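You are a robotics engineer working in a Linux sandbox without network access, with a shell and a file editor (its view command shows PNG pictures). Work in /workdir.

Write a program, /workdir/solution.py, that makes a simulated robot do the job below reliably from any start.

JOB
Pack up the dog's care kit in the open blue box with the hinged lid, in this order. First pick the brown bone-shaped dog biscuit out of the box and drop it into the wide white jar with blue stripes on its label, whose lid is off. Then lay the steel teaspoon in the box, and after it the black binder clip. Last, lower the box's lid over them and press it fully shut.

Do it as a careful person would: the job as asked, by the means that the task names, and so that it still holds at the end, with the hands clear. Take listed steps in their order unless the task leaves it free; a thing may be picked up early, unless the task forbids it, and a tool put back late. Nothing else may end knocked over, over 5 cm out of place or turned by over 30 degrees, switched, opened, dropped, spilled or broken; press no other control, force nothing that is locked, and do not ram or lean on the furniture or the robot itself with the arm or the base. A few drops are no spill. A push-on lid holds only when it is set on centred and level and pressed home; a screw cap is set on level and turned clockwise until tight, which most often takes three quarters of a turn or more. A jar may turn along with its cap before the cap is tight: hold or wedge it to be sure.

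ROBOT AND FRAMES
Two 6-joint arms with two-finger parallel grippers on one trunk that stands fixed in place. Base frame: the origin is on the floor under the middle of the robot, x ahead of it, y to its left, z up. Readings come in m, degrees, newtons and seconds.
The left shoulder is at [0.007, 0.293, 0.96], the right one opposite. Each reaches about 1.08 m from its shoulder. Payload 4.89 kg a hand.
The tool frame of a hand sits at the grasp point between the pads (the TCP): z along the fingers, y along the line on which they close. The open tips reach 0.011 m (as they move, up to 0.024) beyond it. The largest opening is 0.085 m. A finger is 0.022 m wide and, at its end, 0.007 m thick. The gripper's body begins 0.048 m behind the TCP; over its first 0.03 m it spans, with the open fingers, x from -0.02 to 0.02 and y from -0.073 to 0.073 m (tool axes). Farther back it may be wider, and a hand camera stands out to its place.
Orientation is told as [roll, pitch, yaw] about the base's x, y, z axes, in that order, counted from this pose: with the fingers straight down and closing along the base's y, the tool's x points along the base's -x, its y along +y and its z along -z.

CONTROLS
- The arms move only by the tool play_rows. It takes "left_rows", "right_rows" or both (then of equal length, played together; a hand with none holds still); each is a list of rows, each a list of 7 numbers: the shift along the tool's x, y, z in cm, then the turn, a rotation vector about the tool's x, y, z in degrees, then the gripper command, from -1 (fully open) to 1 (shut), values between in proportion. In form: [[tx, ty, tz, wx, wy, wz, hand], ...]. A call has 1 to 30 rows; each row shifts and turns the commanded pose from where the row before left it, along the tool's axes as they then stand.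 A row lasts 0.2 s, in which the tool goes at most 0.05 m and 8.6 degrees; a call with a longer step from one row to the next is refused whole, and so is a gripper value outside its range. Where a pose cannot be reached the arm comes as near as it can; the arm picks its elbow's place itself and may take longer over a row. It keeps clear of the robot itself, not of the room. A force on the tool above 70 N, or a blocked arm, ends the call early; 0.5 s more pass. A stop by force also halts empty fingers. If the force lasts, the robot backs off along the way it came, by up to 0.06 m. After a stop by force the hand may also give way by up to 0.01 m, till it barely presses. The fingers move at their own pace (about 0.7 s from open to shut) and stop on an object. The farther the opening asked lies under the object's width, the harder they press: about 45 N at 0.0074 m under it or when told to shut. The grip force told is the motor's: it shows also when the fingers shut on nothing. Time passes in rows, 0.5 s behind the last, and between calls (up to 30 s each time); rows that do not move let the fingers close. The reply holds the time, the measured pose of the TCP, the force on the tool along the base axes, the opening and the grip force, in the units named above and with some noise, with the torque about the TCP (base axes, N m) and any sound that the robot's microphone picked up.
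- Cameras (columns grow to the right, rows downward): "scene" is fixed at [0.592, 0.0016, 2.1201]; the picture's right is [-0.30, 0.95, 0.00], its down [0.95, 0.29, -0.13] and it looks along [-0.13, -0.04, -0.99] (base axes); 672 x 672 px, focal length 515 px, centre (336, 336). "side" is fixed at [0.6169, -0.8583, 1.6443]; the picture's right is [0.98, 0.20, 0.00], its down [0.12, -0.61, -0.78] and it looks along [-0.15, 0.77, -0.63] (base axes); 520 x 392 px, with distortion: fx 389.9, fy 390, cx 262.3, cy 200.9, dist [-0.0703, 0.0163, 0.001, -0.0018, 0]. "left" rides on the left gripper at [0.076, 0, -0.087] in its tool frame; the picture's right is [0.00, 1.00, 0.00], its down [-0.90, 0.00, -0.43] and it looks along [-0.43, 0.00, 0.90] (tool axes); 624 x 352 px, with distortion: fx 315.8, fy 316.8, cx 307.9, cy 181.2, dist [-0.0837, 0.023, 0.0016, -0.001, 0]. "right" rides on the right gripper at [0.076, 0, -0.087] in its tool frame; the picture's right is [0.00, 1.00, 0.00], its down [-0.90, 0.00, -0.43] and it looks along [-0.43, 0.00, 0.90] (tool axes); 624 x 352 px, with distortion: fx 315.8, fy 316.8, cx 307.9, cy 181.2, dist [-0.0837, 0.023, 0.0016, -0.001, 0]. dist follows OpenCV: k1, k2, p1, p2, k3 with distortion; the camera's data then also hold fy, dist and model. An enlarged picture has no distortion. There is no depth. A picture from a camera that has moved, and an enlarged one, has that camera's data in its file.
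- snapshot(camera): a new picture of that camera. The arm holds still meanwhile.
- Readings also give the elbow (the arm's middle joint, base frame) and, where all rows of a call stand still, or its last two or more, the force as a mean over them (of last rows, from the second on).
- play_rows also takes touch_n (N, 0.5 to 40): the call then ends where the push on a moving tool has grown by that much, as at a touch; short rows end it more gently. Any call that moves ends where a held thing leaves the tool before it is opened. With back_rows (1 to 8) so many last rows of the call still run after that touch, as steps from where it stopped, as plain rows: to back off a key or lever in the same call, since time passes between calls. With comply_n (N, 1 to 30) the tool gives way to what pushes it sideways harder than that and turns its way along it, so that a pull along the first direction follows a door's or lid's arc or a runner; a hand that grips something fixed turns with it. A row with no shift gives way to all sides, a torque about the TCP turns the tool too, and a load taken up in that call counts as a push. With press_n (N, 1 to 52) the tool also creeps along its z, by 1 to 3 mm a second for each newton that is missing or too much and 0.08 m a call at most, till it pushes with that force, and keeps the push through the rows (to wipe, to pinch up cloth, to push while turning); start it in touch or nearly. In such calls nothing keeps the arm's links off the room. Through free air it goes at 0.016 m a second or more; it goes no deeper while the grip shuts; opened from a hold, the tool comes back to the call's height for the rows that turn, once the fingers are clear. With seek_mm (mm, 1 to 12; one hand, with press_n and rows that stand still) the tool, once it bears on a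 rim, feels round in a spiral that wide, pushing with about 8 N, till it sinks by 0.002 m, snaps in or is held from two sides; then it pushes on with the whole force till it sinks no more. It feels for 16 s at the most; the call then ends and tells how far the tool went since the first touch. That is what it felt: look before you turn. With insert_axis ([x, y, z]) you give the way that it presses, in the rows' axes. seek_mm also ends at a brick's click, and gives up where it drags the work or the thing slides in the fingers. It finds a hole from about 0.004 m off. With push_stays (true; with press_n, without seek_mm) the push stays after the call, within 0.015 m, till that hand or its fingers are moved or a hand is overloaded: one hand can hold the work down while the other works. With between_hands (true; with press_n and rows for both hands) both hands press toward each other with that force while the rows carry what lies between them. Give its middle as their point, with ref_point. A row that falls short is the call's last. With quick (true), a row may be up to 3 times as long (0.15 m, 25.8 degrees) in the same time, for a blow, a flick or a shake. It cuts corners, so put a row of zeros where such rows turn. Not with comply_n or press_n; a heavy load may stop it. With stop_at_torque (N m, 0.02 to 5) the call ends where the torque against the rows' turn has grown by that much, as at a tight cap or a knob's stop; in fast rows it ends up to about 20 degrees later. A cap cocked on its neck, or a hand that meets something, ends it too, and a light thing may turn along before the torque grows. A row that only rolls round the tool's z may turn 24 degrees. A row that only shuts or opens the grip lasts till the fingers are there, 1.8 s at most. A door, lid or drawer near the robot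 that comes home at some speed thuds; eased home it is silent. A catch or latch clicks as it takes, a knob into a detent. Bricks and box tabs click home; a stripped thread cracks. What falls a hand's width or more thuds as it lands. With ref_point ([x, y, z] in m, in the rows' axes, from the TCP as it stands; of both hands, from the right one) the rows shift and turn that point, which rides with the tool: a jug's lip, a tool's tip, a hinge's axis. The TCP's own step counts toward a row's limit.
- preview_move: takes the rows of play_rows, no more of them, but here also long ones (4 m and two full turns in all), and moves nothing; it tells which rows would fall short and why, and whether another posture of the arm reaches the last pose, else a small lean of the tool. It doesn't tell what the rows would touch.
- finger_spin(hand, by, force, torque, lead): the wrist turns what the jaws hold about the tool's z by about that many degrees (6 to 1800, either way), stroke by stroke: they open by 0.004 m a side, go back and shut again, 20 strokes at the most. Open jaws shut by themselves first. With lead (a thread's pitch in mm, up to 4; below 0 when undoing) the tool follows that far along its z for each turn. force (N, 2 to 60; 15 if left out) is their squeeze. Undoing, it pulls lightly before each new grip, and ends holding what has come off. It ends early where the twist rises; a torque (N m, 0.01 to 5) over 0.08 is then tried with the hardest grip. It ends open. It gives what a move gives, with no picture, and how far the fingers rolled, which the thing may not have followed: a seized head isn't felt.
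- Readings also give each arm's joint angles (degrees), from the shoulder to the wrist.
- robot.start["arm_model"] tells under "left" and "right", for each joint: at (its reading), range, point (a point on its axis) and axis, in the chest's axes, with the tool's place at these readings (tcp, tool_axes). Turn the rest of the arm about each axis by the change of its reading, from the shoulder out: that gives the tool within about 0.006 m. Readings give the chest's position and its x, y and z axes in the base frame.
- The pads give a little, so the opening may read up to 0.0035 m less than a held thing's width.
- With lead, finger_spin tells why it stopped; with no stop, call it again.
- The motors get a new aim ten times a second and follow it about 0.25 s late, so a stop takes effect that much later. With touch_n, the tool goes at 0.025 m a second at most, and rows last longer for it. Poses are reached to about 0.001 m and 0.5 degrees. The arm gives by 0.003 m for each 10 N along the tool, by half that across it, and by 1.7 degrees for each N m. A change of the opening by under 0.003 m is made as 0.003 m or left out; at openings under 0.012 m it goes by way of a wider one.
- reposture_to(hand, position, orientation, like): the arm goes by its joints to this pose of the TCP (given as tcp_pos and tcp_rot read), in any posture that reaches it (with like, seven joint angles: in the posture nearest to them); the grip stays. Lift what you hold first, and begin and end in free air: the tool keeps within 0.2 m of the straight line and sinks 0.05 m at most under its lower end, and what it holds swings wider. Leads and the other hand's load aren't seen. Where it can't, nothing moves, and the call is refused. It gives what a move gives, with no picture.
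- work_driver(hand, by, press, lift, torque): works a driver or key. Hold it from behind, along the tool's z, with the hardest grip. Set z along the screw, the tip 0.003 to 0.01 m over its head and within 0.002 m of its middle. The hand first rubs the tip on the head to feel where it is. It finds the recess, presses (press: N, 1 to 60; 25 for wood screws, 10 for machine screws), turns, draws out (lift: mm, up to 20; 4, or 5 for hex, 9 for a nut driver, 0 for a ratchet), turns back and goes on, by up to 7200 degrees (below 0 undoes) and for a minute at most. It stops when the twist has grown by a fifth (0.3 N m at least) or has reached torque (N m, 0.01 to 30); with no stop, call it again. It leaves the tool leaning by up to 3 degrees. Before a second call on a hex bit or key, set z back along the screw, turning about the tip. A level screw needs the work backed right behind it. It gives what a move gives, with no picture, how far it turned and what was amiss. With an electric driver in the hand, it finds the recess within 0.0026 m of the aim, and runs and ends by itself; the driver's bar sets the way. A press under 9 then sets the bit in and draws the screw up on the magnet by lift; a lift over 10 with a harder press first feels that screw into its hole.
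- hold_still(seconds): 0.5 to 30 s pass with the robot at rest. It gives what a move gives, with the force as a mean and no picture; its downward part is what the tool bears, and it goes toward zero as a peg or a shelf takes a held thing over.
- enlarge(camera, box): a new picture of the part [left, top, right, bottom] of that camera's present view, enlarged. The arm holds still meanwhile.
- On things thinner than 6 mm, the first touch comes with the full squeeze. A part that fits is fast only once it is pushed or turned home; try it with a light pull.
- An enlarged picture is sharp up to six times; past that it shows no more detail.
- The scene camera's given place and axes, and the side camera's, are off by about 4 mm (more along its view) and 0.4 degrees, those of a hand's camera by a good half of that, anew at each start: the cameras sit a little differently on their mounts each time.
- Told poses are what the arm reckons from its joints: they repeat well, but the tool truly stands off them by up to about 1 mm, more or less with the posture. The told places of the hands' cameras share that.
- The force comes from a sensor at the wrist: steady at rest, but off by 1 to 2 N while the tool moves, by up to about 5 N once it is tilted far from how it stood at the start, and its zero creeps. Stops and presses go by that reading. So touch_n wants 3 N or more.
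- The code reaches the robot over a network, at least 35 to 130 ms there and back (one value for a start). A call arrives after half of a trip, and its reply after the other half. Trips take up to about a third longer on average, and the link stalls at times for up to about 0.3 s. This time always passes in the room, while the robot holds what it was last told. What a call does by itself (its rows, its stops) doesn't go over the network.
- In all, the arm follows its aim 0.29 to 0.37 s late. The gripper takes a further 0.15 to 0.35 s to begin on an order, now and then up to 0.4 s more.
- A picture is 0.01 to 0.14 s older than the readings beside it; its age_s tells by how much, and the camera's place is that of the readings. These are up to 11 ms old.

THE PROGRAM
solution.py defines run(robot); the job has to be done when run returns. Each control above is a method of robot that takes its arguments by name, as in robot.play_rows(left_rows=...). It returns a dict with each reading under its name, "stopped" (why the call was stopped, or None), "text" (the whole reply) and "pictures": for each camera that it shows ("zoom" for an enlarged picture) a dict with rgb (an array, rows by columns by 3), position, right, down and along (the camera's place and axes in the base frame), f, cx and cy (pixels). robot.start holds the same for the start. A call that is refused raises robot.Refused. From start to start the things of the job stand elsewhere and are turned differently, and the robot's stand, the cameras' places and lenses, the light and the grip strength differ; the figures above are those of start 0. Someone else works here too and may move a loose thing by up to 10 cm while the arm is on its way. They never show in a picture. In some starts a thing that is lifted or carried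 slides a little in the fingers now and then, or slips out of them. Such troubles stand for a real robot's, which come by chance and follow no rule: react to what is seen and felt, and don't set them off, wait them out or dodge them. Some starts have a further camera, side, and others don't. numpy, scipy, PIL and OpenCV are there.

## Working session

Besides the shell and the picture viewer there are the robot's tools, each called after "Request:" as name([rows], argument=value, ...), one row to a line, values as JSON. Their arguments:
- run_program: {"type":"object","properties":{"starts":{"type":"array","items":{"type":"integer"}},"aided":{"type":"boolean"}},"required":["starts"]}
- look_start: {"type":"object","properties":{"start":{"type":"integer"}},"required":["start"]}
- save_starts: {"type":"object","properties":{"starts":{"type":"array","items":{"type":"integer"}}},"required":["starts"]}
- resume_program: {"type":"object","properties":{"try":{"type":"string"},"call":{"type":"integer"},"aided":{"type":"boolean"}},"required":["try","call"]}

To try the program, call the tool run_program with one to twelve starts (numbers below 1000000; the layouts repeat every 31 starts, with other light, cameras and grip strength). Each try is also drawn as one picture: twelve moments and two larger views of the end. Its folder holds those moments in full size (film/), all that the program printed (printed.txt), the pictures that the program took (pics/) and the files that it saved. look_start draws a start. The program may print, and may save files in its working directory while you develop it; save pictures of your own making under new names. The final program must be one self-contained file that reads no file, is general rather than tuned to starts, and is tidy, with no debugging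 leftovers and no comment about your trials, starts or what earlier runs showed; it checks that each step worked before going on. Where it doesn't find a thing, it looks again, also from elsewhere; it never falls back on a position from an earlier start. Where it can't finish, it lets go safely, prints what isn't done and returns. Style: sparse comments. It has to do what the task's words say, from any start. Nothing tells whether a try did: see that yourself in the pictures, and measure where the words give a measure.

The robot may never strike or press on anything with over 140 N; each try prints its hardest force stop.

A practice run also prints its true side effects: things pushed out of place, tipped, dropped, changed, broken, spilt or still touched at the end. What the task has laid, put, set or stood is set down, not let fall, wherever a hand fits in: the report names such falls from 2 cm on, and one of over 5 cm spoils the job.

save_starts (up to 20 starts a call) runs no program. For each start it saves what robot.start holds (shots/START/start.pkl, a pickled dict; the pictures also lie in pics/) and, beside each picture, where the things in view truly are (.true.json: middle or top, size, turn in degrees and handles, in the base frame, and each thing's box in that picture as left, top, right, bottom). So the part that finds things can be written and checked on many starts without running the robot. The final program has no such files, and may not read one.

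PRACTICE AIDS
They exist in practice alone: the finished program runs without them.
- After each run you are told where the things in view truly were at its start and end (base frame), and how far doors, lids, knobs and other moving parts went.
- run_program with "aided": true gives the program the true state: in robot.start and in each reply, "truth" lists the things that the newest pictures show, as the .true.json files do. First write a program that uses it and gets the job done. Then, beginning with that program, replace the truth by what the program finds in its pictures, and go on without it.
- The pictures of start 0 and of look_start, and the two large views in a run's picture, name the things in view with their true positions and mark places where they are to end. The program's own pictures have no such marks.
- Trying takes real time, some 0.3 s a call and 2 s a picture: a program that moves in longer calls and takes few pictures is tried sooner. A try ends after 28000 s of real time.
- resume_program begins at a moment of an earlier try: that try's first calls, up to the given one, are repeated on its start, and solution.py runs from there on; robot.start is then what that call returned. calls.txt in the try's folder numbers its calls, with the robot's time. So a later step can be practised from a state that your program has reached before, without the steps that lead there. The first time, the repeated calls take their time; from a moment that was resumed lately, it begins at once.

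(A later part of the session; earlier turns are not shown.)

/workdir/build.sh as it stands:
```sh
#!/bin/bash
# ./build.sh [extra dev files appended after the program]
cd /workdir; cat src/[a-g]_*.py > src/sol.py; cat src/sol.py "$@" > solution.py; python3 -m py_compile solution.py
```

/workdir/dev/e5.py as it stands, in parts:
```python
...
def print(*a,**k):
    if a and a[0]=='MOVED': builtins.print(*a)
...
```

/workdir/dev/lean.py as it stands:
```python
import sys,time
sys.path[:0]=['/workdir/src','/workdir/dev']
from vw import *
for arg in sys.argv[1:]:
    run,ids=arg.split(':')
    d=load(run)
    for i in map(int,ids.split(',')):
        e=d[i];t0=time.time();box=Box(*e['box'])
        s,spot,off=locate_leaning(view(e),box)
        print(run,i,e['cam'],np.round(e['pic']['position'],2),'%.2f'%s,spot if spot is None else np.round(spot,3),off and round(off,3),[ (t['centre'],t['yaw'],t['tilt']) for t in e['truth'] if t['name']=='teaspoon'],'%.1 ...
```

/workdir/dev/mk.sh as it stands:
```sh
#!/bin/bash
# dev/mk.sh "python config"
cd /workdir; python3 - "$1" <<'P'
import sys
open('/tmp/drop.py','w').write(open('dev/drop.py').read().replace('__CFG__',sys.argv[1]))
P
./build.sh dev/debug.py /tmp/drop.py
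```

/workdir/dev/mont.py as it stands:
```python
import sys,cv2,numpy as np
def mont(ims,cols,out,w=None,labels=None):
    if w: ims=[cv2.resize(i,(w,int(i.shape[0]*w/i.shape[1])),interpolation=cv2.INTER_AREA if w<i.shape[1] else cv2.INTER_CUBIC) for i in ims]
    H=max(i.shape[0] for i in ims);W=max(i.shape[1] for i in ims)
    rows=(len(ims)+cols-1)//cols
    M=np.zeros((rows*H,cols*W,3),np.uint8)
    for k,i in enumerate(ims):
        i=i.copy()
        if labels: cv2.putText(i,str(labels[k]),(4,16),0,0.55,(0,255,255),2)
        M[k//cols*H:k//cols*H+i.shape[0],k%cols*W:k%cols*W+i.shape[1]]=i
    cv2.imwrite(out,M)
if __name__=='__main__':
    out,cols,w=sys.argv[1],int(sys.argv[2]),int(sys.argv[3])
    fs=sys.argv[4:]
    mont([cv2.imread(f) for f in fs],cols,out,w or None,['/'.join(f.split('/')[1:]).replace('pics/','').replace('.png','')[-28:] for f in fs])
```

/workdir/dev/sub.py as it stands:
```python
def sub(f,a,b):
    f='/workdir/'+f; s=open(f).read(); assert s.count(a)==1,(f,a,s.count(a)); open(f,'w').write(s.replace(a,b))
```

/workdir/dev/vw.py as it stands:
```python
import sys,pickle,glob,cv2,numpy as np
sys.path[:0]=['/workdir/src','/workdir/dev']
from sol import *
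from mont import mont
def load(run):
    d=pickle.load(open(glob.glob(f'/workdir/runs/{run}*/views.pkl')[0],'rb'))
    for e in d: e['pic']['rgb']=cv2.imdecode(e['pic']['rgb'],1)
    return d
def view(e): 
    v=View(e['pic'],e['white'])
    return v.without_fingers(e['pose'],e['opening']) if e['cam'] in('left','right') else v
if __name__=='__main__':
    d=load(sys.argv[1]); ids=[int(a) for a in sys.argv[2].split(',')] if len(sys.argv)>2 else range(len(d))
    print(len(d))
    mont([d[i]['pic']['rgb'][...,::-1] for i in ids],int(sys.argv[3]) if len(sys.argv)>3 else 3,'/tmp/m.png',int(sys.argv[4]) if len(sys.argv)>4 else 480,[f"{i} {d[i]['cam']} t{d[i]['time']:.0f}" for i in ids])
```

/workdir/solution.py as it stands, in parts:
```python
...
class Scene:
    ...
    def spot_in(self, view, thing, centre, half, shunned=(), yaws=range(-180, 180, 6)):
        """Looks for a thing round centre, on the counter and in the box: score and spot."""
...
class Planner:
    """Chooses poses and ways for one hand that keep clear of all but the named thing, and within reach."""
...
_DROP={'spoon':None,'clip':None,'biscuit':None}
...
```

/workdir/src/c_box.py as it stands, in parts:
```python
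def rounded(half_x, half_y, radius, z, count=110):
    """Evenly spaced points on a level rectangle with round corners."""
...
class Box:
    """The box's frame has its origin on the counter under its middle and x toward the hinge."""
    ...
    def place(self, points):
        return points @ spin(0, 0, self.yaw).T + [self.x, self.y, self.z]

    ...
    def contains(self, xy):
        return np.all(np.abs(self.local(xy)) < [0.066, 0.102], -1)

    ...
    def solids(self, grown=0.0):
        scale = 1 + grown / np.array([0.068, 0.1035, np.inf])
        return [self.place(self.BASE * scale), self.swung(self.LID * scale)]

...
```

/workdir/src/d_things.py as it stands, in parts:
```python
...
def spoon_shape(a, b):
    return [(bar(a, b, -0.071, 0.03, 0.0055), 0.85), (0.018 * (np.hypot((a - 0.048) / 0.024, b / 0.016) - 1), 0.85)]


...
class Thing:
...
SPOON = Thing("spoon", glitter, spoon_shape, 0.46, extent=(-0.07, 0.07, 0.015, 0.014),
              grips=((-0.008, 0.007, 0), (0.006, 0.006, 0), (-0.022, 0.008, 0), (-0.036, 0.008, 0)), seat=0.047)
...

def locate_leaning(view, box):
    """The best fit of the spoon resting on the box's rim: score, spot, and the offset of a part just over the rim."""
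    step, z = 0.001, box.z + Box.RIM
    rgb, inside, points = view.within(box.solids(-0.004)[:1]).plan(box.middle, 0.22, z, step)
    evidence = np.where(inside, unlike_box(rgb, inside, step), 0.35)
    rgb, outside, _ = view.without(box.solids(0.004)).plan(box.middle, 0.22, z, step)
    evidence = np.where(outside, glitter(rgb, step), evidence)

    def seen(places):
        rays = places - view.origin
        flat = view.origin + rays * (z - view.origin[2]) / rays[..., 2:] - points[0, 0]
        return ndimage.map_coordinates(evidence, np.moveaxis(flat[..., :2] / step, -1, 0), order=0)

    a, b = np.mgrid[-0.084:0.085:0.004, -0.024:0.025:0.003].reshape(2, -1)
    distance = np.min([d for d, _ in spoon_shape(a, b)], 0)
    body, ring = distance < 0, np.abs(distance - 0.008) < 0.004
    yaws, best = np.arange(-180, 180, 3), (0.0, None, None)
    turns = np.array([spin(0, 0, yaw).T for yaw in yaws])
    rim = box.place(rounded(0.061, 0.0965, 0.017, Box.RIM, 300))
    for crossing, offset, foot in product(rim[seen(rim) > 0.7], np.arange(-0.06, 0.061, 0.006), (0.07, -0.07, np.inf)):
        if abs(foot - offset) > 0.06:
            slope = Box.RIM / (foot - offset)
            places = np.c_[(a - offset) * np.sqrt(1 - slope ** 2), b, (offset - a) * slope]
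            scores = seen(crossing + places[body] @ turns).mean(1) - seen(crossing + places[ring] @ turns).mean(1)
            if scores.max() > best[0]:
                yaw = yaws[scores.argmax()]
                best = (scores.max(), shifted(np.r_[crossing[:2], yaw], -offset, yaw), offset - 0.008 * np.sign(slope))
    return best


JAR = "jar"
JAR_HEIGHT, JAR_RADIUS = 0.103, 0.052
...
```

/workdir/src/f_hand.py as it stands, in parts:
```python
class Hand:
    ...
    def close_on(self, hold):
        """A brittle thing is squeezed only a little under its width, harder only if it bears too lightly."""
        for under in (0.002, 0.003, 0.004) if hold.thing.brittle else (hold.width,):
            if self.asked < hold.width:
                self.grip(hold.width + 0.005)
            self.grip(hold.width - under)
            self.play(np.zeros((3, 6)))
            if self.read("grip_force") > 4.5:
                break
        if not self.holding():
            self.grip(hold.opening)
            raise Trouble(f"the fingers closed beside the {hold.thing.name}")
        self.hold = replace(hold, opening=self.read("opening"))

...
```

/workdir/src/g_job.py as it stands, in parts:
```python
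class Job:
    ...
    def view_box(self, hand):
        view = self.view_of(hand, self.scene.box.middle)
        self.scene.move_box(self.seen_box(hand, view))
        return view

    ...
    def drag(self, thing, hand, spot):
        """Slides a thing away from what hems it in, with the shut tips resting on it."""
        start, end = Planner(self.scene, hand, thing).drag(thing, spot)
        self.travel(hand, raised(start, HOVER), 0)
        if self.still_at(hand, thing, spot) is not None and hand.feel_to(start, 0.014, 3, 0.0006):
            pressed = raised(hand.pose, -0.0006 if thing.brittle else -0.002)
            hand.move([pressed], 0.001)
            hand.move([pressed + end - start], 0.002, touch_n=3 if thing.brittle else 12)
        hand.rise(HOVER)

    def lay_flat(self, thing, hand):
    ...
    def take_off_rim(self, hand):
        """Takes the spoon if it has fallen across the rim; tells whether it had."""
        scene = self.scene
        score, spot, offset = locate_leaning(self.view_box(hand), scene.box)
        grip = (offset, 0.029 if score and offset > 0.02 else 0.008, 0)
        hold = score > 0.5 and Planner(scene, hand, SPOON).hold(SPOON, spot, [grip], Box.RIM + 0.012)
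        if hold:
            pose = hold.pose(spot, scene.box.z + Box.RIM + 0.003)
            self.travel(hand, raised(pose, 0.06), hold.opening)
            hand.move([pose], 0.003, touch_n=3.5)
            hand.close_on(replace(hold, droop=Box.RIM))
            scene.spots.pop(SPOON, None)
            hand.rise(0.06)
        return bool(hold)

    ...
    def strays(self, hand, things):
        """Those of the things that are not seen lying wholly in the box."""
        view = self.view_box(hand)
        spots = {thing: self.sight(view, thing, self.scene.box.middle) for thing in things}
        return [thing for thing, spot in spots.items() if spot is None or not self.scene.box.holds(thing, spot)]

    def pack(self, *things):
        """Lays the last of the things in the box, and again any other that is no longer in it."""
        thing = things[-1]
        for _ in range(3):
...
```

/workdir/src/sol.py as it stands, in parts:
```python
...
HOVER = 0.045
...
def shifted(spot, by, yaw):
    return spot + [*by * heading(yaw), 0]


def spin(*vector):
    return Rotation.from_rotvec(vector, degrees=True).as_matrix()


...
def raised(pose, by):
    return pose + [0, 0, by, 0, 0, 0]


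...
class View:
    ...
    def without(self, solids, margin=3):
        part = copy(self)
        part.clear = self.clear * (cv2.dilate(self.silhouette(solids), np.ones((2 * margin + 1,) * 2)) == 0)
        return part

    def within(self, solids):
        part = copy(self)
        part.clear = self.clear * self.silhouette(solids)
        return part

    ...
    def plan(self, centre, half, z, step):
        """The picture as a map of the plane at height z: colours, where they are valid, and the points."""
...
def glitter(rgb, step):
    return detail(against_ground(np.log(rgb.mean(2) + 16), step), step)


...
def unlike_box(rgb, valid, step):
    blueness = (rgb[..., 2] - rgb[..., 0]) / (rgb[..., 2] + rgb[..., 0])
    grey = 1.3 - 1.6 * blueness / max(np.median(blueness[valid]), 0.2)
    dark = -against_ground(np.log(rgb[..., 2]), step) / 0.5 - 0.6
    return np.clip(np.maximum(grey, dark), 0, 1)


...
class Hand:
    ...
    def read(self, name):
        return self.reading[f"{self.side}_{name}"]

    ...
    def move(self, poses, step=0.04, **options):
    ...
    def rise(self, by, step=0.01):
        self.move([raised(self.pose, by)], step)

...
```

```bash
cd /workdir && python3 - <<'P'
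import sys
sys.path[:0]=['src','dev']
from vw import *
d=load('032_start75');e=d[22];v=view(e);box=Box(*e['box'])
step, z = 0.001, box.z + Box.RIM
rgb, inside, points = v.within(box.solids(-0.004)[:1]).plan(box.middle, 0.22, z, step)
ev = np.where(inside, unlike_box(rgb, inside, step), 0.35)
rgb, outside, _ = v.without(box.solids(0.004)).plan(box.middle, 0.22, z, step)
ev = np.where(outside, glitter(rgb, step), ev)
d2=load('032_start70');i=[k for k,x in enumerate(d2) if x['cam']=='left'][-2]
mont([e['pic']['rgb'][...,::-1],cv2.cvtColor(np.uint8(ev[100:340,10:440]*255),cv2.COLOR_GRAY2BGR),d2[i]['pic']['rgb'][...,::-1]],3,'/tmp/m.png',520,['75','evidence','70'])
P
```

```text
(no output)
```

View /tmp/m.png

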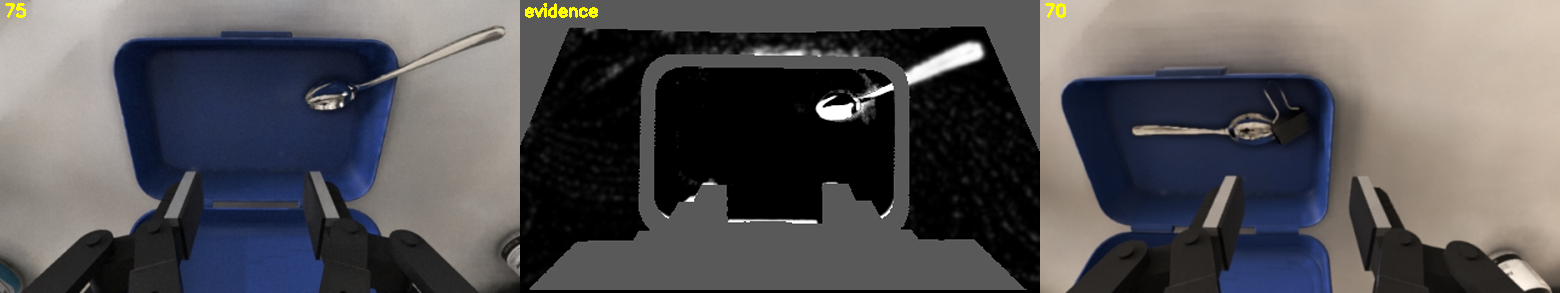

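```bash
cd /workdir && python3 - <<'P'
import sys; sys.path.insert(0,'dev')
from sub import sub
sub('src/d_things.py','''    a, b = np.mgrid[-0.084:0.085:0.004, -0.024:0.025:0.003].reshape(2, -1)
    distance = np.min([d for d, _ in spoon_shape(a, b)], 0)
    body, ring = distance < 0, np.abs(distance - 0.008) < 0.004
''','''    a, b = np.mgrid[-0.1:0.101:0.004, -0.024:0.025:0.003].reshape(2, -1)
    distance = np.min([d for d, _ in spoon_shape(a, b)], 0)
    body, ring, beyond = distance < 0, np.abs(distance - 0.008) < 0.003, (distance > 0.005) & (np.abs(b) < 0.004)
    weights = body / body.sum() - ring / ring.sum() - 0.7 * beyond / beyond.sum()
    a, b, weights = (values[weights != 0] for values in (a, b, weights))
''')
sub('src/d_things.py','''            scores = seen(crossing + places[body] @ turns).mean(1) - seen(crossing + places[ring] @ turns).mean(1)
''','''            scores = seen(crossing + places @ turns) @ weights
''')
sub('src/g_job.py','''            pressed = raised(hand.pose, -0.0006 if thing.brittle else -0.002)
            hand.move([pressed], 0.001)
            hand.move([pressed + end - start], 0.002, touch_n=3 if thing.brittle else 12)
        hand.rise(HOVER)
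''','''            gently = thing.brittle or self.scene.box.contains(spot)
            pressed = raised(hand.pose, -0.0006 if gently else -0.002)
            hand.move([pressed], 0.001)
            hand.move([pressed + end - start], 0.002, touch_n=3 if gently else 12)
        hand.rise(HOVER)
        self.view_box(hand)
''')
P
./build.sh; sed -i 's/np.round(spot,3)/np.round(spot,3).tolist()/' dev/lean.py; python3 dev/lean.py 032_start75:22,23,24,26,28,30 026_start63:14,15,17,18 026_start65:14,15,17,22,25,27 028_start65:2,3,6 026_start64:33,34 032_start70:20,21,22,23 | cut -c1-150;  grep -h locate_leaning runs/03[12]*/log.txt | awk '{print $4}' | cut -c1-6 | tr '\n' ' '
```

```text
032_start75 22 left [ 0.54 -0.04  1.15] 0.46 [0.567, 0.06, 114.0] -0.006 [([0.575, 0.058, 0.955], -58.0, 32)] 0.9s
032_start75 23 right [ 0.32 -0.35  1.33] 0.39 [0.576, 0.044, -96.0] -0.012 [([0.575, 0.058, 0.955], -58.0, 32)] 2.0s
032_start75 24 left [ 0.54 -0.04  1.15] 0.49 [0.575, 0.047, -51.0] -0.014 [([0.575, 0.058, 0.955], -58.0, 32)] 0.5s
032_start75 26 left [ 0.54 -0.04  1.15] 0.47 [0.575, 0.047, -54.0] -0.014 [([0.575, 0.058, 0.955], -58.0, 32)] 0.5s
032_start75 28 left [ 0.54 -0.05  1.15] 0.47 [0.572, 0.052, -51.0] -0.008 [([0.575, 0.058, 0.955], -58.0, 32)] 0.5s
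032_start75 30 left [ 0.54 -0.04  1.15] 0.49 [0.571, 0.052, -51.0] -0.008 [([0.575, 0.058, 0.955], -58.0, 32)] 0.3s
026_start63 14 left [0.48 0.   1.15] 0.58 [0.554, 0.009, -78.0] -0.008 [([0.552, 0.013, 0.957], -85.0, 33)] 0.5s
026_start63 15 left [0.32 0.35 1.33] 0.40 [0.555, 0.003, -81.0] -0.014 [([0.552, 0.013, 0.957], -85.0, 33)] 1.2s
026_start63 17 left [0.36 0.08 1.29] 0.54 [0.564, 0.024, -123.0] 0.026 [([0.552, 0.013, 0.957], -85.0, 33)] 1.1s
026_start63 18 left [0.46 0.25 1.29] 0.40 [0.554, 0.003, -90.0] -0.014 [([0.552, 0.013, 0.957], -85.0, 33)] 0.6s
026_start65 14 left [0.52 0.09 1.15] 0.63 [0.598, 0.13, 66.0] -0.032 [([0.599, 0.127, 0.951], 64.0, 32)] 0.6s
026_start65 15 left [0.32 0.35 1.34] 0.70 [0.6, 0.13, 66.0] -0.032 [([0.599, 0.127, 0.951], 64.0, 32)] 0.8s
026_start65 17 left [0.36 0.08 1.29] 0.64 [0.599, 0.131, 69.0] -0.032 [([0.599, 0.127, 0.951], 64.0, 32)] 0.6s
026_start65 22 left [0.6  0.09 1.09] 0.49 [0.598, 0.137, 75.0] -0.038 [([0.596, 0.131, 0.95], 76.0, 30)] 0.5s
026_start65 25 left [0.53 0.13 1.14] 0.67 [0.598, 0.137, 75.0] -0.038 [([0.596, 0.131, 0.95], 76.0, 30)] 0.5s
026_start65 27 left [0.53 0.12 1.14] 0.65 [0.598, 0.137, 75.0] -0.038 [([0.596, 0.131, 0.95], 76.0, 30)] 0.7s
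028_start65 2 left [0.55 0.01 1.14] 0.62 [0.598, 0.129, 66.0] -0.032 [([0.599, 0.127, 0.951], 64.0, 32)] 0.6s
028_start65 3 right [ 0.32 -0.35  1.33] 0.54 [0.571, -0.088, -153.0] 0.002 [([0.599, 0.127, 0.951], 64.0, 32)] 1.9s
028_start65 6 left [0.54 0.01 1.14] 0.00 None None [([0.615, 0.01, 0.926], 70.0, 18)] 0.1s
026_start64 33 left [0.52 0.04 1.15] 0.47 [0.58, 0.009, -9.0] -0.032 [([0.596, -0.043, 0.926], 69.0, 13)] 1.8s
026_start64 34 left [0.5  0.01 1.15] 0.47 [0.553, -0.018, 51.0] -0.002 [([0.596, -0.043, 0.926], 69.0, 13)] 3.1s
032_start70 20 left [0.53 0.17 1.14] 0.00 None None [([0.595, 0.169, 0.922], 89.0, 0)] 0.1s
032_start70 21 left [0.59 0.08 1.07] 0.00 None None [([0.595, 0.169, 0.922], 89.0, 0)] 0.1s
032_start70 22 left [0.59 0.08 1.03] 0.00 None None [([0.595, 0.169, 0.922], 89.0, 0)] 0.1s
032_start70 23 left [ 0.54 -0.04  1.15] 0.00 None None [([0.595, 0.122, 0.942], 85.0, 22)] 0.1s
(0,Non (0,Non (0,Non (.6777 (0,Non (0,Non (.6394 (.6390 (.6484 (.6489 (.6349 (.6466 (.6343 (0,Non 
numpy/_core/fromnumeric.py:3860: RuntimeWarning: Mean of empty slice.
  return _methods._mean(a, axis=axis, dtype=dtype,
numpy/_core/_methods.py:144: RuntimeWarning: invalid value encountered in divide
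  ret = ret.dtype.type(ret / rcount)
```

```bash
cd /workdir && python3 - <<'P'
import re
s=open('src/d_things.py').read()
i=s.index('def locate_leaning');j=s.index('JAR = "jar"')
s=s[:i]+'''def steel_by_rim(view, box):
    """A function that tells how much like steel the view looks toward points in and round the box."""
    step, z = 0.001, box.z + Box.RIM
    rgb, inside, points = view.within(box.solids(-0.004)[:1]).plan(box.middle, 0.22, z, step)
    evidence = np.where(inside, unlike_box(rgb, inside, step), 0.35)
    rgb, outside, _ = view.without(box.solids(0.004)).plan(box.middle, 0.22, z, step)
    evidence = np.where(outside, glitter(rgb, step) ** 2, evidence)

    def toward(places):
        rays = places - view.origin
        flat = view.origin + rays * (z - view.origin[2]) / rays[..., 2:] - points[0, 0]
        return ndimage.map_coordinates(evidence, np.moveaxis(flat[..., :2] / step, -1, 0), order=0)
    return toward


def locate_leaning(views, box):
    """The best fit of the spoon resting on the box's rim: score, spot, and the offset of a part just over the rim."""
    sights = [steel_by_rim(view, box) for view in views]
    a, b = np.mgrid[-0.1:0.101:0.005, -0.024:0.025:0.003].reshape(2, -1)
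    distance = np.min([d for d, _ in spoon_shape(a, b)], 0)
    body, ring, beyond = distance < 0, np.abs(distance - 0.008) < 0.003, (distance > 0.005) & (np.abs(b) < 0.004)
    weights = body / body.sum() - ring / ring.sum() - 0.7 * beyond / beyond.sum()
    a, b, weights = (values[weights != 0] for values in (a, b, weights))
    inner, rim = (box.place(rounded(0.066 - by, 0.1015 - by, 0.022 - by, Box.RIM + 0.002, 250)) for by in (0.006, 0))
    crossings = rim[ndimage.maximum_filter(sights[0](inner), 5, mode="wrap") > 0.7]
    yaws, best = np.arange(-180, 180, 4), (0.0, None, 0)
    turns = np.array([spin(0, 0, yaw).T for yaw in yaws])
    for crossing, offset, foot in product(crossings, np.arange(-0.06, 0.061, 0.008), (0.07, -0.07, np.inf)):
        if abs(foot - offset) > 0.06:
            slope = Box.RIM / (foot - offset)
            places = crossing + np.c_[(a - offset) * np.sqrt(1 - slope ** 2), b, (offset - a) * slope] @ turns
            scores = np.mean([steel(places) for steel in sights], 0) @ weights
            if scores.max() > best[0]:
                yaw = yaws[scores.argmax()]
                best = (scores.max(), shifted(np.r_[crossing[:2], yaw], -offset, yaw), offset - 0.006 * np.sign(slope))
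    return best


'''+s[j:]
open('src/d_things.py','w').write(s)
P
./build.sh; cat > dev/lean.py <<'P'
import sys,time
sys.path[:0]=['/workdir/src','/workdir/dev']
from vw import *
for arg in sys.argv[1:]:
    run,ids=arg.split(':')
    d=load(run)
    for p in ids.split(','):
        ii=list(map(int,p.split('+')));e=d[ii[0]];t0=time.time();box=Box(*e['box'])
        s,spot,off=locate_leaning([view(d[i]) for i in ii],box)
        print(run,p,'%.2f'%s,spot if spot is None else np.round(spot,3).tolist(),round(off,3),[ (t['centre'],t['yaw'],t['tilt']) for t in e['truth'] if t['name']=='teaspoon'],'%.1fs'%(time.time()-t0))
P
python3 dev/lean.py 032_start75:22,24,22+23,26+27 026_start63:14,14+17,14+18,17+18 026_start65:14,14+17,25+22,25+20 028_start65:2,2+3 026_start64:33+34 2>&1| cut -c1-150
```

```text
032_start75 22 0.44 [0.571, 0.056, -52.0] -0.01 [([0.575, 0.058, 0.955], -58.0, 32)] 3.4s
032_start75 24 0.48 [0.571, 0.053, -56.0] -0.01 [([0.575, 0.058, 0.955], -58.0, 32)] 1.3s
032_start75 22+23 0.40 [0.571, 0.056, -52.0] -0.01 [([0.575, 0.058, 0.955], -58.0, 32)] 4.9s
032_start75 26+27 0.43 [0.572, 0.054, -52.0] -0.01 [([0.575, 0.058, 0.955], -58.0, 32)] 1.8s
026_start63 14 0.66 [0.554, 0.01, -80.0] -0.01 [([0.552, 0.013, 0.957], -85.0, 33)] 0.5s
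026_start63 14+17 0.62 [0.554, 0.01, -80.0] -0.01 [([0.552, 0.013, 0.957], -85.0, 33)] 0.9s
026_start63 14+18 0.43 [0.554, 0.01, -88.0] -0.01 [([0.552, 0.013, 0.957], -85.0, 33)] 0.9s
026_start63 17+18 0.41 [0.554, 0.002, -88.0] -0.018 [([0.552, 0.013, 0.957], -85.0, 33)] 1.4s
026_start65 14 0.60 [0.598, 0.131, 64.0] -0.026 [([0.599, 0.127, 0.951], 64.0, 32)] 0.5s
026_start65 14+17 0.61 [0.598, 0.131, 64.0] -0.026 [([0.599, 0.127, 0.951], 64.0, 32)] 1.0s
026_start65 25+22 0.54 [0.597, 0.133, 76.0] -0.026 [([0.596, 0.131, 0.95], 76.0, 30)] 1.0s
026_start65 25+20 0.44 [0.597, 0.133, 76.0] -0.026 [([0.596, 0.131, 0.95], 76.0, 30)] 1.0s
028_start65 2 0.57 [0.6, 0.13, 64.0] -0.026 [([0.599, 0.127, 0.951], 64.0, 32)] 0.5s
028_start65 2+3 0.33 [0.6, 0.13, 64.0] -0.026 [([0.599, 0.127, 0.951], 64.0, 32)] 1.0s
026_start64 33+34 0.45 [0.579, 0.009, -8.0] -0.034 [([0.596, -0.043, 0.926], 69.0, 13)] 2.5s
```

```bash
cd /workdir && python3 - <<'P'
import sys; sys.path.insert(0,'dev')
from sub import sub
sub('src/d_things.py','def locate_leaning(views, box):','def locate_leaning(view, box):')
sub('src/d_things.py','    sights = [steel_by_rim(view, box) for view in views]\n','    steel = steel_by_rim(view, box)\n')
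sub('src/d_things.py','sights[0](inner)','steel(inner)')
sub('src/d_things.py','scores = np.mean([steel(places) for steel in sights], 0) @ weights','scores = steel(places) @ weights')
sub('src/g_job.py','''        score, spot, offset = locate_leaning(self.view_box(hand), scene.box)
        grip = (offset, 0.029 if score and offset > 0.02 else 0.008, 0)
        hold = score > 0.5 and Planner(scene, hand, SPOON).hold(SPOON, spot, [grip], Box.RIM + 0.012)
        if hold:
            pose = hold.pose(spot, scene.box.z + Box.RIM + 0.003)
''','''        view = self.view_box(hand)
        score, spot, offset = locate_leaning(view, scene.box)
        leans = score > 0.33 and scene.spot_in(view, SPOON, scene.box.middle, 0.2)[0] < score + 0.2
        hold = leans and Planner(scene, hand, SPOON).hold(SPOON, spot, [(offset, 0.024, 0)], Box.RIM + 0.012)
        if hold:
            pose = hold.pose(spot, scene.box.z + Box.RIM + 0.004)
''')
sub('src/f_hand.py','''        self.hold = replace(hold, opening=self.read("opening"))''','''        self.hold = replace(hold, opening=self.read("opening"), width=max(hold.width, self.read("opening")))''')
P
cat > dev/inject.sh <<'E'
#!/bin/bash
# dev/inject.sh seed "extra"
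dev/mk.sh "
import random as _r
_i2=Job.__init__
def _i3(j,r):
    _i2(j,r); g=_r.Random(int(1e4*r.start['left_tcp_pos'][0]+1e5*r.start['left_tcp_pos'][1]+1e6*r.start['right_tcp_pos'][1])+$1)
    _DROP.update($2); print(list(_DROP.values()))
Job.__init__=_i3
_SKIP=['shut_lid']
$3"
E
dev/inject.sh 2 "spoon=round(g.uniform(0.07,0.14),3)" "
_SKIP.append('move_biscuit')
_pk2=Job.pack
Job.pack=lambda j,*t: _pk2(j,*t) if len(t)==1 else None"; grep -n "_SKIP" solution.py | tail -3
```

```text
1395:_SKIP=['shut_lid']
1397:_SKIP.append('move_biscuit')
1415:for _k in _SKIP: setattr(Job,_k,lambda j,*a:j.scene.spots.pop(BISCUIT,None))
```

```bash
cd /workdir && dev/inject.sh 2 "spoon=round(g.uniform(0.07,0.14),3)" "
_pk2=Job.pack
Job.pack=lambda j,*t: _pk2(j,*t) if len(t)==1 else None"
```

```text
(no output)
```

Request:
run_program(starts=[75,78,79,80,84,73], aided=true)

```text
start 75: the program ran to its end; ended at 136 s after 79 calls; force stops 0; side effects: none; picture: runs/033_start75/film.png
truly, at the start (base frame, m): dog biscuit middle [0.62, -0.04, 0.925], turned 0.0 degrees; chew jar middle [0.617, -0.462, 0.966], turned -44.0 degrees; teaspoon middle [0.541, 0.195, 0.922], turned -17.0 degrees; lunch box top [0.62, -0.04, 0.919], turned -90.0 degrees; bag clip middle [0.56, 0.333, 0.923], turned 121.0 degrees; lunch box lid middle [0.732, -0.04, 1.025], turned to 105.0 degrees (shut 0.0, open 105.0); lunch box middle [0.62, -0.04, 0.936], turned -90.0 degrees
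truly, at the end (base frame, m): dog biscuit middle [0.615, -0.466, 0.925], turned -1.0 degrees; chew jar middle [0.617, -0.462, 0.966], turned -44.0 degrees; teaspoon middle [0.614, -0.034, 0.926], turned -90.0 degrees; lunch box top [0.62, -0.04, 0.919], turned -90.0 degrees; bag clip middle [0.56, 0.333, 0.923], turned 121.0 degrees; lunch box lid middle [0.732, -0.04, 1.025], turned to 105.0 degrees (shut 0.0, open 105.0)
truly, parts that move: lunch box lid turns from 0 (shut) to 105 (open) degrees: 105 at the start, 105 to 105 on the way, 105 at the end; pill drawer slides from 0 (shut) to 410 (open) mm: 0 at the start, 0 to 0 on the way, 0 at the end
[0.109, None, None]
Trouble: the spoon slipped out of the fingers.
Done: the biscuit is in the jar, the spoon and the clip are in the box, and its lid is shut.

start 78: the program ran to its end; ended at 138 s after 78 calls; force stops 0; side effects: none; picture: runs/033_start78/film.png
truly, at the start (base frame, m): dog biscuit middle [0.57, -0.09, 0.925], turned 0.0 degrees; chew jar middle [0.494, -0.322, 0.966], turned -124.0 degrees; teaspoon middle [0.479, 0.163, 0.922], turned -66.0 degrees; lunch box top [0.57, -0.09, 0.919], turned -90.0 degrees; bag clip middle [0.635, 0.233, 0.923], turned -75.0 degrees; lunch box lid middle [0.682, -0.09, 1.025], turned to 105.0 degrees (shut 0.0, open 105.0); lunch box middle [0.57, -0.09, 0.936], turned -90.0 degrees
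truly, at the end (base frame, m): dog biscuit middle [0.485, -0.323, 0.925], turned 1.0 degrees; chew jar middle [0.494, -0.322, 0.966], turned -124.0 degrees; teaspoon middle [0.564, -0.089, 0.926], turned -90.0 degrees; lunch box top [0.57, -0.09, 0.919], turned -90.0 degrees; bag clip middle [0.635, 0.233, 0.923], turned -75.0 degrees; lunch box lid middle [0.682, -0.09, 1.025], turned to 105.0 degrees (shut 0.0, open 105.0); treat pouch middle [0.585, 0.58, 1.005], turned -40.0 degrees; lid middle [0.7, 0.51, 1.014], turned 60.0 degrees; supplement bottle middle [0.725, 0.39, 0.965], turned -10.0 degrees; pill vial middle [0.7, 0.51, 0.966], turned 60.0 degrees
truly, parts that move: lunch box lid turns from 0 (shut) to 105 (open) degrees: 105 at the start, 105 to 105 on the way, 105 at the end; pill drawer slides from 0 (shut) to 410 (open) mm: 0 at the start, 0 to 0 on the way, 0 at the end
[0.081, None, None]
Trouble: the spoon slipped out of the fingers.
Done: the biscuit is in the jar, the spoon and the clip are in the box, and its lid is shut.

start 79: the program ran to its end; ended at 137 s after 79 calls; force stops 0; side effects: none; picture: runs/033_start79/film.png
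truly, at the start (base frame, m): dog biscuit middle [0.62, -0.04, 0.925], turned 0.0 degrees; chew jar middle [0.558, -0.234, 0.966], turned -110.0 degrees; teaspoon middle [0.505, 0.248, 0.922], turned -79.0 degrees; lunch box top [0.62, -0.04, 0.919], turned -90.0 degrees; bag clip middle [0.65, 0.242, 0.923], turned -45.0 degrees; lunch box lid middle [0.732, -0.04, 1.025], turned to 105.0 degrees (shut 0.0, open 105.0)
truly, at the end (base frame, m): dog biscuit middle [0.559, -0.236, 0.925], turned 0.0 degrees; chew jar middle [0.558, -0.234, 0.966], turned -110.0 degrees; teaspoon middle [0.617, -0.043, 0.926], turned -92.0 degrees; lunch box top [0.618, -0.04, 0.919], turned -90.0 degrees; bag clip middle [0.65, 0.242, 0.923], turned -45.0 degrees; lunch box lid middle [0.73, -0.039, 1.025], turned to 105.0 degrees (shut 0.0, open 105.0)
truly, parts that move: lunch box lid turns from 0 (shut) to 105 (open) degrees: 105 at the start, 105 to 105 on the way, 105 at the end; pill drawer slides from 0 (shut) to 410 (open) mm: 0 at the start, 0 to 0 on the way, 0 at the end
[0.123, None, None]
Trouble: the spoon slipped out of the fingers.
Done: the biscuit is in the jar, the spoon and the clip are in the box, and its lid is shut.

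start 80: the program ran to its end; ended at 174 s after 99 calls; force stops 0; side effects: none; picture: runs/033_start80/film.png
truly, at the start (base frame, m): dog biscuit middle [0.57, -0.04, 0.925], turned 0.0 degrees; chew jar middle [0.488, -0.425, 0.966], turned -72.0 degrees; teaspoon middle [0.525, 0.191, 0.922], turned 24.0 degrees; lunch box top [0.57, -0.04, 0.919], turned -90.0 degrees; bag clip middle [0.74, 0.194, 0.923], turned 172.0 degrees; lunch box lid middle [0.682, -0.04, 1.025], turned to 105.0 degrees (shut 0.0, open 105.0); lunch box middle [0.57, -0.04, 0.936], turned -90.0 degrees
truly, at the end (base frame, m): dog biscuit middle [0.487, -0.424, 0.925], turned 0.0 degrees; chew jar middle [0.488, -0.425, 0.966], turned -72.0 degrees; teaspoon middle [0.553, -0.039, 0.926], turned 89.0 degrees; lunch box top [0.57, -0.04, 0.919], turned -90.0 degrees; bag clip middle [0.74, 0.194, 0.923], turned 172.0 degrees; lunch box lid middle [0.682, -0.04, 1.025], turned to 105.0 degrees (shut 0.0, open 105.0); treat pouch middle [0.585, 0.63, 1.005], turned -40.0 degrees; supplement bottle middle [0.725, 0.44, 0.965], turned -10.0 degrees
truly, parts that move: lunch box lid turns from 0 (shut) to 105 (open) degrees: 105 at the start, 105 to 105 on the way, 105 at the end; pill drawer slides from 0 (shut) to 410 (open) mm: 0 at the start, 0 to 0 on the way, 0 at the end
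[0.088, None, None]
Trouble: the spoon slipped out of the fingers.
Done: the biscuit is in the jar, the spoon and the clip are in the box, and its lid is shut.

start 84: the program ran to its end; ended at 205 s after 124 calls; force stops 0; side effects: none; picture: runs/033_start84/film.png
truly, at the start (base frame, m): dog biscuit middle [0.62, -0.04, 0.925], turned 0.0 degrees; chew jar middle [0.733, -0.235, 0.966], turned -62.0 degrees; teaspoon middle [0.5, 0.051, 0.922], turned -80.0 degrees; lunch box top [0.62, -0.04, 0.919], turned -90.0 degrees; bag clip middle [0.648, 0.395, 0.923], turned 121.0 degrees; lunch box lid middle [0.732, -0.04, 1.025], turned to 105.0 degrees (shut 0.0, open 105.0); lunch box middle [0.62, -0.04, 0.936], turned -90.0 degrees
truly, at the end (base frame, m): dog biscuit middle [0.73, -0.241, 0.925], turned -29.0 degrees; chew jar middle [0.733, -0.235, 0.966], turned -62.0 degrees; teaspoon middle [0.599, -0.044, 0.926], turned -95.0 degrees; lunch box top [0.62, -0.04, 0.919], turned -90.0 degrees; bag clip middle [0.648, 0.395, 0.923], turned 121.0 degrees; lunch box lid middle [0.732, -0.04, 1.025], turned to 105.0 degrees (shut 0.0, open 105.0)
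truly, parts that move: lunch box lid turns from 0 (shut) to 105 (open) degrees: 105 at the start, 105 to 105 on the way, 105 at the end; pill drawer slides from 0 (shut) to 410 (open) mm: 0 at the start, 0 to 0 on the way, 0 at the end
[0.086, None, None]
Trouble: the spoon slipped out of the fingers.
Trouble: the spoon slipped out of the fingers.
Done: the biscuit is in the jar, the spoon and the clip are in the box, and its lid is shut.

start 73: the program ran to its end; ended at 242 s after 127 calls; force stops 0; side effects: teaspoon was dropped, not set down; teaspoon was let fall 9 cm into its place; picture: runs/033_start73/film.png
truly, at the start (base frame, m): dog biscuit middle [0.62, 0.01, 0.925], turned 0.0 degrees; chew jar middle [0.601, -0.219, 0.966], turned -116.0 degrees; teaspoon middle [0.507, 0.052, 0.922], turned -78.0 degrees; lunch box top [0.62, 0.01, 0.919], turned -90.0 degrees; bag clip middle [0.553, 0.286, 0.923], turned -47.0 degrees; lunch box lid middle [0.732, 0.01, 1.025], turned to 105.0 degrees (shut 0.0, open 105.0); lunch box middle [0.62, 0.01, 0.936], turned -90.0 degrees
truly, at the end (base frame, m): dog biscuit middle [0.603, -0.22, 0.925], turned 1.0 degrees; chew jar middle [0.601, -0.219, 0.966], turned -116.0 degrees; teaspoon middle [0.571, -0.032, 0.926], turned -44.0 degrees; lunch box top [0.606, -0.028, 0.919], turned -62.0 degrees; bag clip middle [0.553, 0.286, 0.923], turned -47.0 degrees; lunch box lid middle [0.705, 0.024, 1.025], turned to 105.0 degrees (shut 0.0, open 105.0)
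truly, parts that move: lunch box lid turns from 0 (shut) to 105 (open) degrees: 105 at the start, 105 to 105 on the way, 105 at the end; pill drawer slides from 0 (shut) to 410 (open) mm: 0 at the start, 0 to 0 on the way, 0 at the end
[0.136, None, None]
Trouble: the spoon slipped out of the fingers.
Trouble: the fingers closed beside the spoon.
Trouble: the spoon was not seen lying still and free.
Done: the biscuit is in the jar, the spoon and the clip are in the box, and its lid is shut.
```

```bash
cd /workdir && f(){ grep -vE 'route|vantage|fit_box|grip .0520' runs/$1/log.txt | cut -c1-135; }; f 033_start73 | grep -B12 -A62 "lay_in_box RAISED"
```

```text
(no output)
```

```bash
cd /workdir && f(){ grep -vE 'route|vantage|fit_box|grip .0520' runs/$1/log.txt | cut -c1-135; }; f 033_start73 | grep -B8 -A75 -m1 "slipped" | grep -v "move > False.*op .052"
```

```text
94 move > False L [.5001 .0623 .9420 1 -7 -76] op .0244 0 Fz -.1000
94 LOOK 16 left
94 spot_in v16 spoon [.5050 .0550 -76] .0120 > (.6590,[.5050 .0550 -76])
96 grip 0 > None L [.5002 .0622 .9420 1 -7 -76] op .0071 45 Fz -.3000
99 move > False L [.5000 .0623 .9461 1 -7 -76] op .0071 45 Fz -.8000
100 grip .0191 > None L [.5001 .0623 .9461 1 -7 -76] op .0189 .2000 Fz -.6000
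100 INJECT [.5001 .0623 .9461 1 -7 -76]
102 grip 0 > None L [.5000 .0623 .9463 1 -7 -76] op .0064 44 Fz -.4000
102 pick RAISED the spoon slipped out of the fingers
105 move > False L [.6245 .0052 1.0581 -0 -0 0] op .0064 44 Fz -1
107 LOOK 17 left S(0.625 0.005 0.944 0.0 17)
107 LOOK 18 right
107 locate_leaning > (.5009,[.6257 .0024 0],.0660)
107 spot_in v17 spoon [.6197 .0060] .2000 > (.6130,[.6377 .0020 0]) [2s]
107 hold > Hold(off 0.066 t0 op 0.041 p-26 r0) pen 0.00
112 grip .0410 > None L [.6244 .0052 1.0581 -0 -0 0] op .0416 .1000 Fz -.6000
114 move > False L [.6819 .0022 1.0474 0 -26 -0] op .0416 .1000 Fz -.8000
119 move > False L [.6812 .0024 .9866 0 -26 -0] op .0416 0 Fz -.8000
120 grip 0 > None L [.6818 .0024 .9907 0 -26 0] op 0 35 Fz 7.3
124 grip .0410 > None L [.6818 .0023 .9908 0 -26 0] op .0407 0 Fz -.9000
124 take_off_rim RAISED the fingers closed beside the spoon
124 pick RAISED the fingers closed beside the spoon
126 move > False L [.6196 .0056 1.0543 0 0 0] op .0407 0 Fz -.8000
127 LOOK 19 left S(0.615 0.004 0.944 -5.0 20) X(0.610 0.010 0.937 -90.0 0)
127 LOOK 20 right
127 locate_leaning > (.4309,[.6170 .0015 -8],.0660) [2s]
127 spot_in v19 spoon [.6103 .0065] .2000 > (.6449,[.6293 .0005 -4]) [2s]
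127 take_off_rim L > False [4s]
133 LOOK 21 left
133 spot_in v21 spoon [.5048 .0551 -76] .1200 > (.2191,[.5973 -.0505 112]) [2s]
138 LOOK 22 left
138 spot_in v22 spoon [.6800 0] (.2100,.7000) () > (.5599,[.6373 -.0215 -20]) [4s]
138 LOOK 23 scene
138 spot_in v23 spoon [.6800 0] (.2100,.7000) () > (.5642,[.6173 .0205 0]) [4s]
138 spot_in v23 spoon [.6373 -.0215 -20] .0160 > (.2017,[.6333 -.0075 40])
138 spot_in v22 spoon [.6173 .0205 0] .0160 > (.1477,[.6153 .0235 -150])
150 LOOK 24 left
150 spot_in v24 spoon [.6800 0] (.2100,.7000) () > (.6488,[.6363 -.0045 -8]) [4s]
150 spot_in v24 spoon [.6373 -.0215 -20] .0160 > (.6013,[.6423 -.0065 -9]) [2s]
150 spot_in v24 spoon [.6173 .0205 0] .0160 > (.1437,[.6183 .0345 -144])
150 spot_in v22 spoon [.6363 -.0045 -8] .0160 > (.5208,[.6343 -.0195 -20])
150 spot_in v23 spoon [.6363 -.0045 -8] .0160 > (.2017,[.6333 -.0075 40])
150 search spoon L () > [.6363 -.0045 -8] [19s]
162 LOOK 25 left
162 spot_in v25 spoon [.6363 -.0045 -8] .1200 > (.5990,[.6273 .0015 -3]) [2s]
162 hold > Hold(off -0.008 t0 op 0.024 p0 r0) pen 0.00
165 grip .0240 > None L [.6368 -.0037 1.0582 -0 0 0] op .0239 .2000 Fz -.3000
167 move > False L [.6191 .0018 .9883 0 0 -3] op .0239 .1000 Fz 0
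167 LOOK 26 left
167 spot_in v26 spoon [.6273 .0015 -3] .0200 > (.4780,[.6393 .0005 -4])
169 move > False L [.6273 .0017 1.0586 0 -0 0] op .0239 0 Fz -.4000
170 LOOK 27 left
170 spot_in v27 spoon [.6273 .0015 -3] .1200 > (.6563,[.6283 .0005 -4]) [2s]
170 hold > Hold(off -0.008 t0 op 0.024 p0 r0) pen 0.00
174 grip .0240 > None L [.6272 .0017 1.0586 0 -0 0] op .0239 0 Fz -.3000
175 move > False L [.6202 .0013 .9874 0 -0 -4] op .0239 0 Fz .1000
175 LOOK 28 left
175 spot_in v28 spoon [.6283 .0005 -4] .0200 > (.4830,[.6393 -.0005 -4])
177 move > False L [.6287 .0008 1.0590 -0 0 -0] op .0239 .1000 Fz -.5000
179 LOOK 29 left
179 spot_in v29 spoon [.6283 .0005 -4] .1200 > (.6383,[.6283 .0005 -4]) [2s]
179 hold > Hold(off -0.008 t0 op 0.024 p0 r0) pen 0.00
182 grip .0240 > None L [.6286 .0008 1.0592 -0 0 -0] op .0239 .1000 Fz -.3000
183 move > False L [.6200 .0008 .9877 0 0 -5] op .0239 .1000 Fz -.3000
183 LOOK 30 left
183 spot_in v30 spoon [.6283 .0005 -4] .0200 > (.4632,[.6383 -.0005 -6])
185 move > False L [.6279 .0005 1.0588 0 -0 0] op .0239 .1000 Fz -.9000
187 LOOK 31 left
187 spot_in v31 spoon [.6283 .0005 -4] .1200 > (.6412,[.6273 .0015 -4]) [2s]
187 hold > Hold(off -0.008 t0 op 0.024 p0 r0) pen 0.00
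190 grip .0240 > None L [.6279 .0004 1.0588 0 -0 0] op .0239 .1000 Fz -.6000
191 move > False L [.6193 .0024 .9879 -0 0 -4] op .0239 0 Fz -.3000
191 LOOK 32 left
191 spot_in v32 spoon [.6273 .0015 -4] .0200 > (.4635,[.6393 -.0005 -4])
191 pick RAISED the spoon was not seen lying still and free
193 move > False L [.6107 .0062 1.0581 0 -0 -0] op .0239 .1000 Fz -1
194 LOOK 33 left
194 LOOK 34 right
194 locate_leaning > (.4648,[.6163 .0023 -4],.0660) [2s]
194 spot_in v33 spoon [.6101 .0065] .2000 > (.6304,[.6301 .0005 -4]) [2s]
```

```bash
cd /workdir && f(){ grep -vE 'route|vantage|fit_box|grip .0520' runs/$1/log.txt | cut -c1-135; }; f 033_start73 | awk '$1>=194' | grep -v "move > False.*op .052" | head -40
```

```text
194 LOOK 33 left
194 LOOK 34 right
194 locate_leaning > (.4648,[.6163 .0023 -4],.0660) [2s]
194 spot_in v33 spoon [.6101 .0065] .2000 > (.6304,[.6301 .0005 -4]) [2s]
194 hold > Hold(off 0.066 t0 op 0.041 p-26 r0) pen 0.00
200 grip .0410 > None L [.6106 .0061 1.0583 0 -0 -0] op .0407 .1000 Fz -.5000
202 move > False L [.6721 -.0017 1.0471 -2 -26 -4] op .0407 .2000 Fz -.8000
207 move > False L [.6734 -.0011 .9864 -2 -26 -4] op .0407 .1000 Fz -.9000
209 grip 0 > None L [.6733 -.0010 .9880 -2 -26 -4] op .0048 41 Fz 2.3
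213 move > False L [.6732 -.0013 1.0467 -2 -26 -4] op .0048 42 Fz -1.9
213 take_off_rim L > True [4s]
213 pick spoon L > L Box(0.6101 0.0065 0.9147 0.5 103.8) [4s]
213 berth > [.6041 .0064 271] pen 0.00
216 move > False L [.6047 -.0490 1.0060 -26 -0 -90] op .0039 41 Fz -.1000
216 LOOK 35 left S(0.570 0.007 0.973 -58.0 64) X(0.606 -0.028 0.936 -62.0 0)
216 check_load L v35 > None Hold(off 0.066 t0 op 0.005 p-26 r0)
216 LOOK 36 right S(0.569 0.007 0.973 -58.0 64)
216 berth > [.6002 -.0331 299] pen 0.00
219 move > False L [.6265 -.0818 1.0053 -23 -13 -61] op .0039 40 Fz -1.3000
219 LOOK 37 left S(0.569 -0.050 0.973 -30.0 64)
219 check_load L v37 > None Hold(off 0.066 t0 op 0.005 p-26 r0)
219 LOOK 38 right S(0.569 -0.049 0.973 -30.0 64)
219 berth > [.5995 -.0333 298] pen 0.00
221 move > False L [.6267 -.0814 1.0001 -23 -12 -62] op .0039 41 Fz -.6000
223 move > False L [.6246 -.0824 .9648 -23 -12 -62] op .0028 40 Fz -.9000
227 move > True L [.6259 -.0820 .9507 -23 -12 -61] op .0016 38 Fz .5000
228 move > False L [.6260 -.0821 .9512 -23 -13 -61] op .0016 38 Fz -.8000
229 grip .0330 > None L [.6260 -.0821 .9513 -23 -13 -61] op .0329 .1000 Fz -.6000
231 move > False L [.6261 -.0825 1.0018 -23 -13 -61] op .0329 .1000 Fz -1.4000
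231 lay_in_box L > None [2s]
234 move > False L [.6048 -.0303 1.0581 0 0 0] op .0329 0 Fz -.4000
235 LOOK 39 left S(0.571 -0.032 0.926 -44.0 18)
235 LOOK 40 right
235 spot_in v39 spoon [.6052 -.0308] .1200 > (.7620,[.5722 -.0348 -44]) [2s]
235 strays L (spoon) > () [3s]
```

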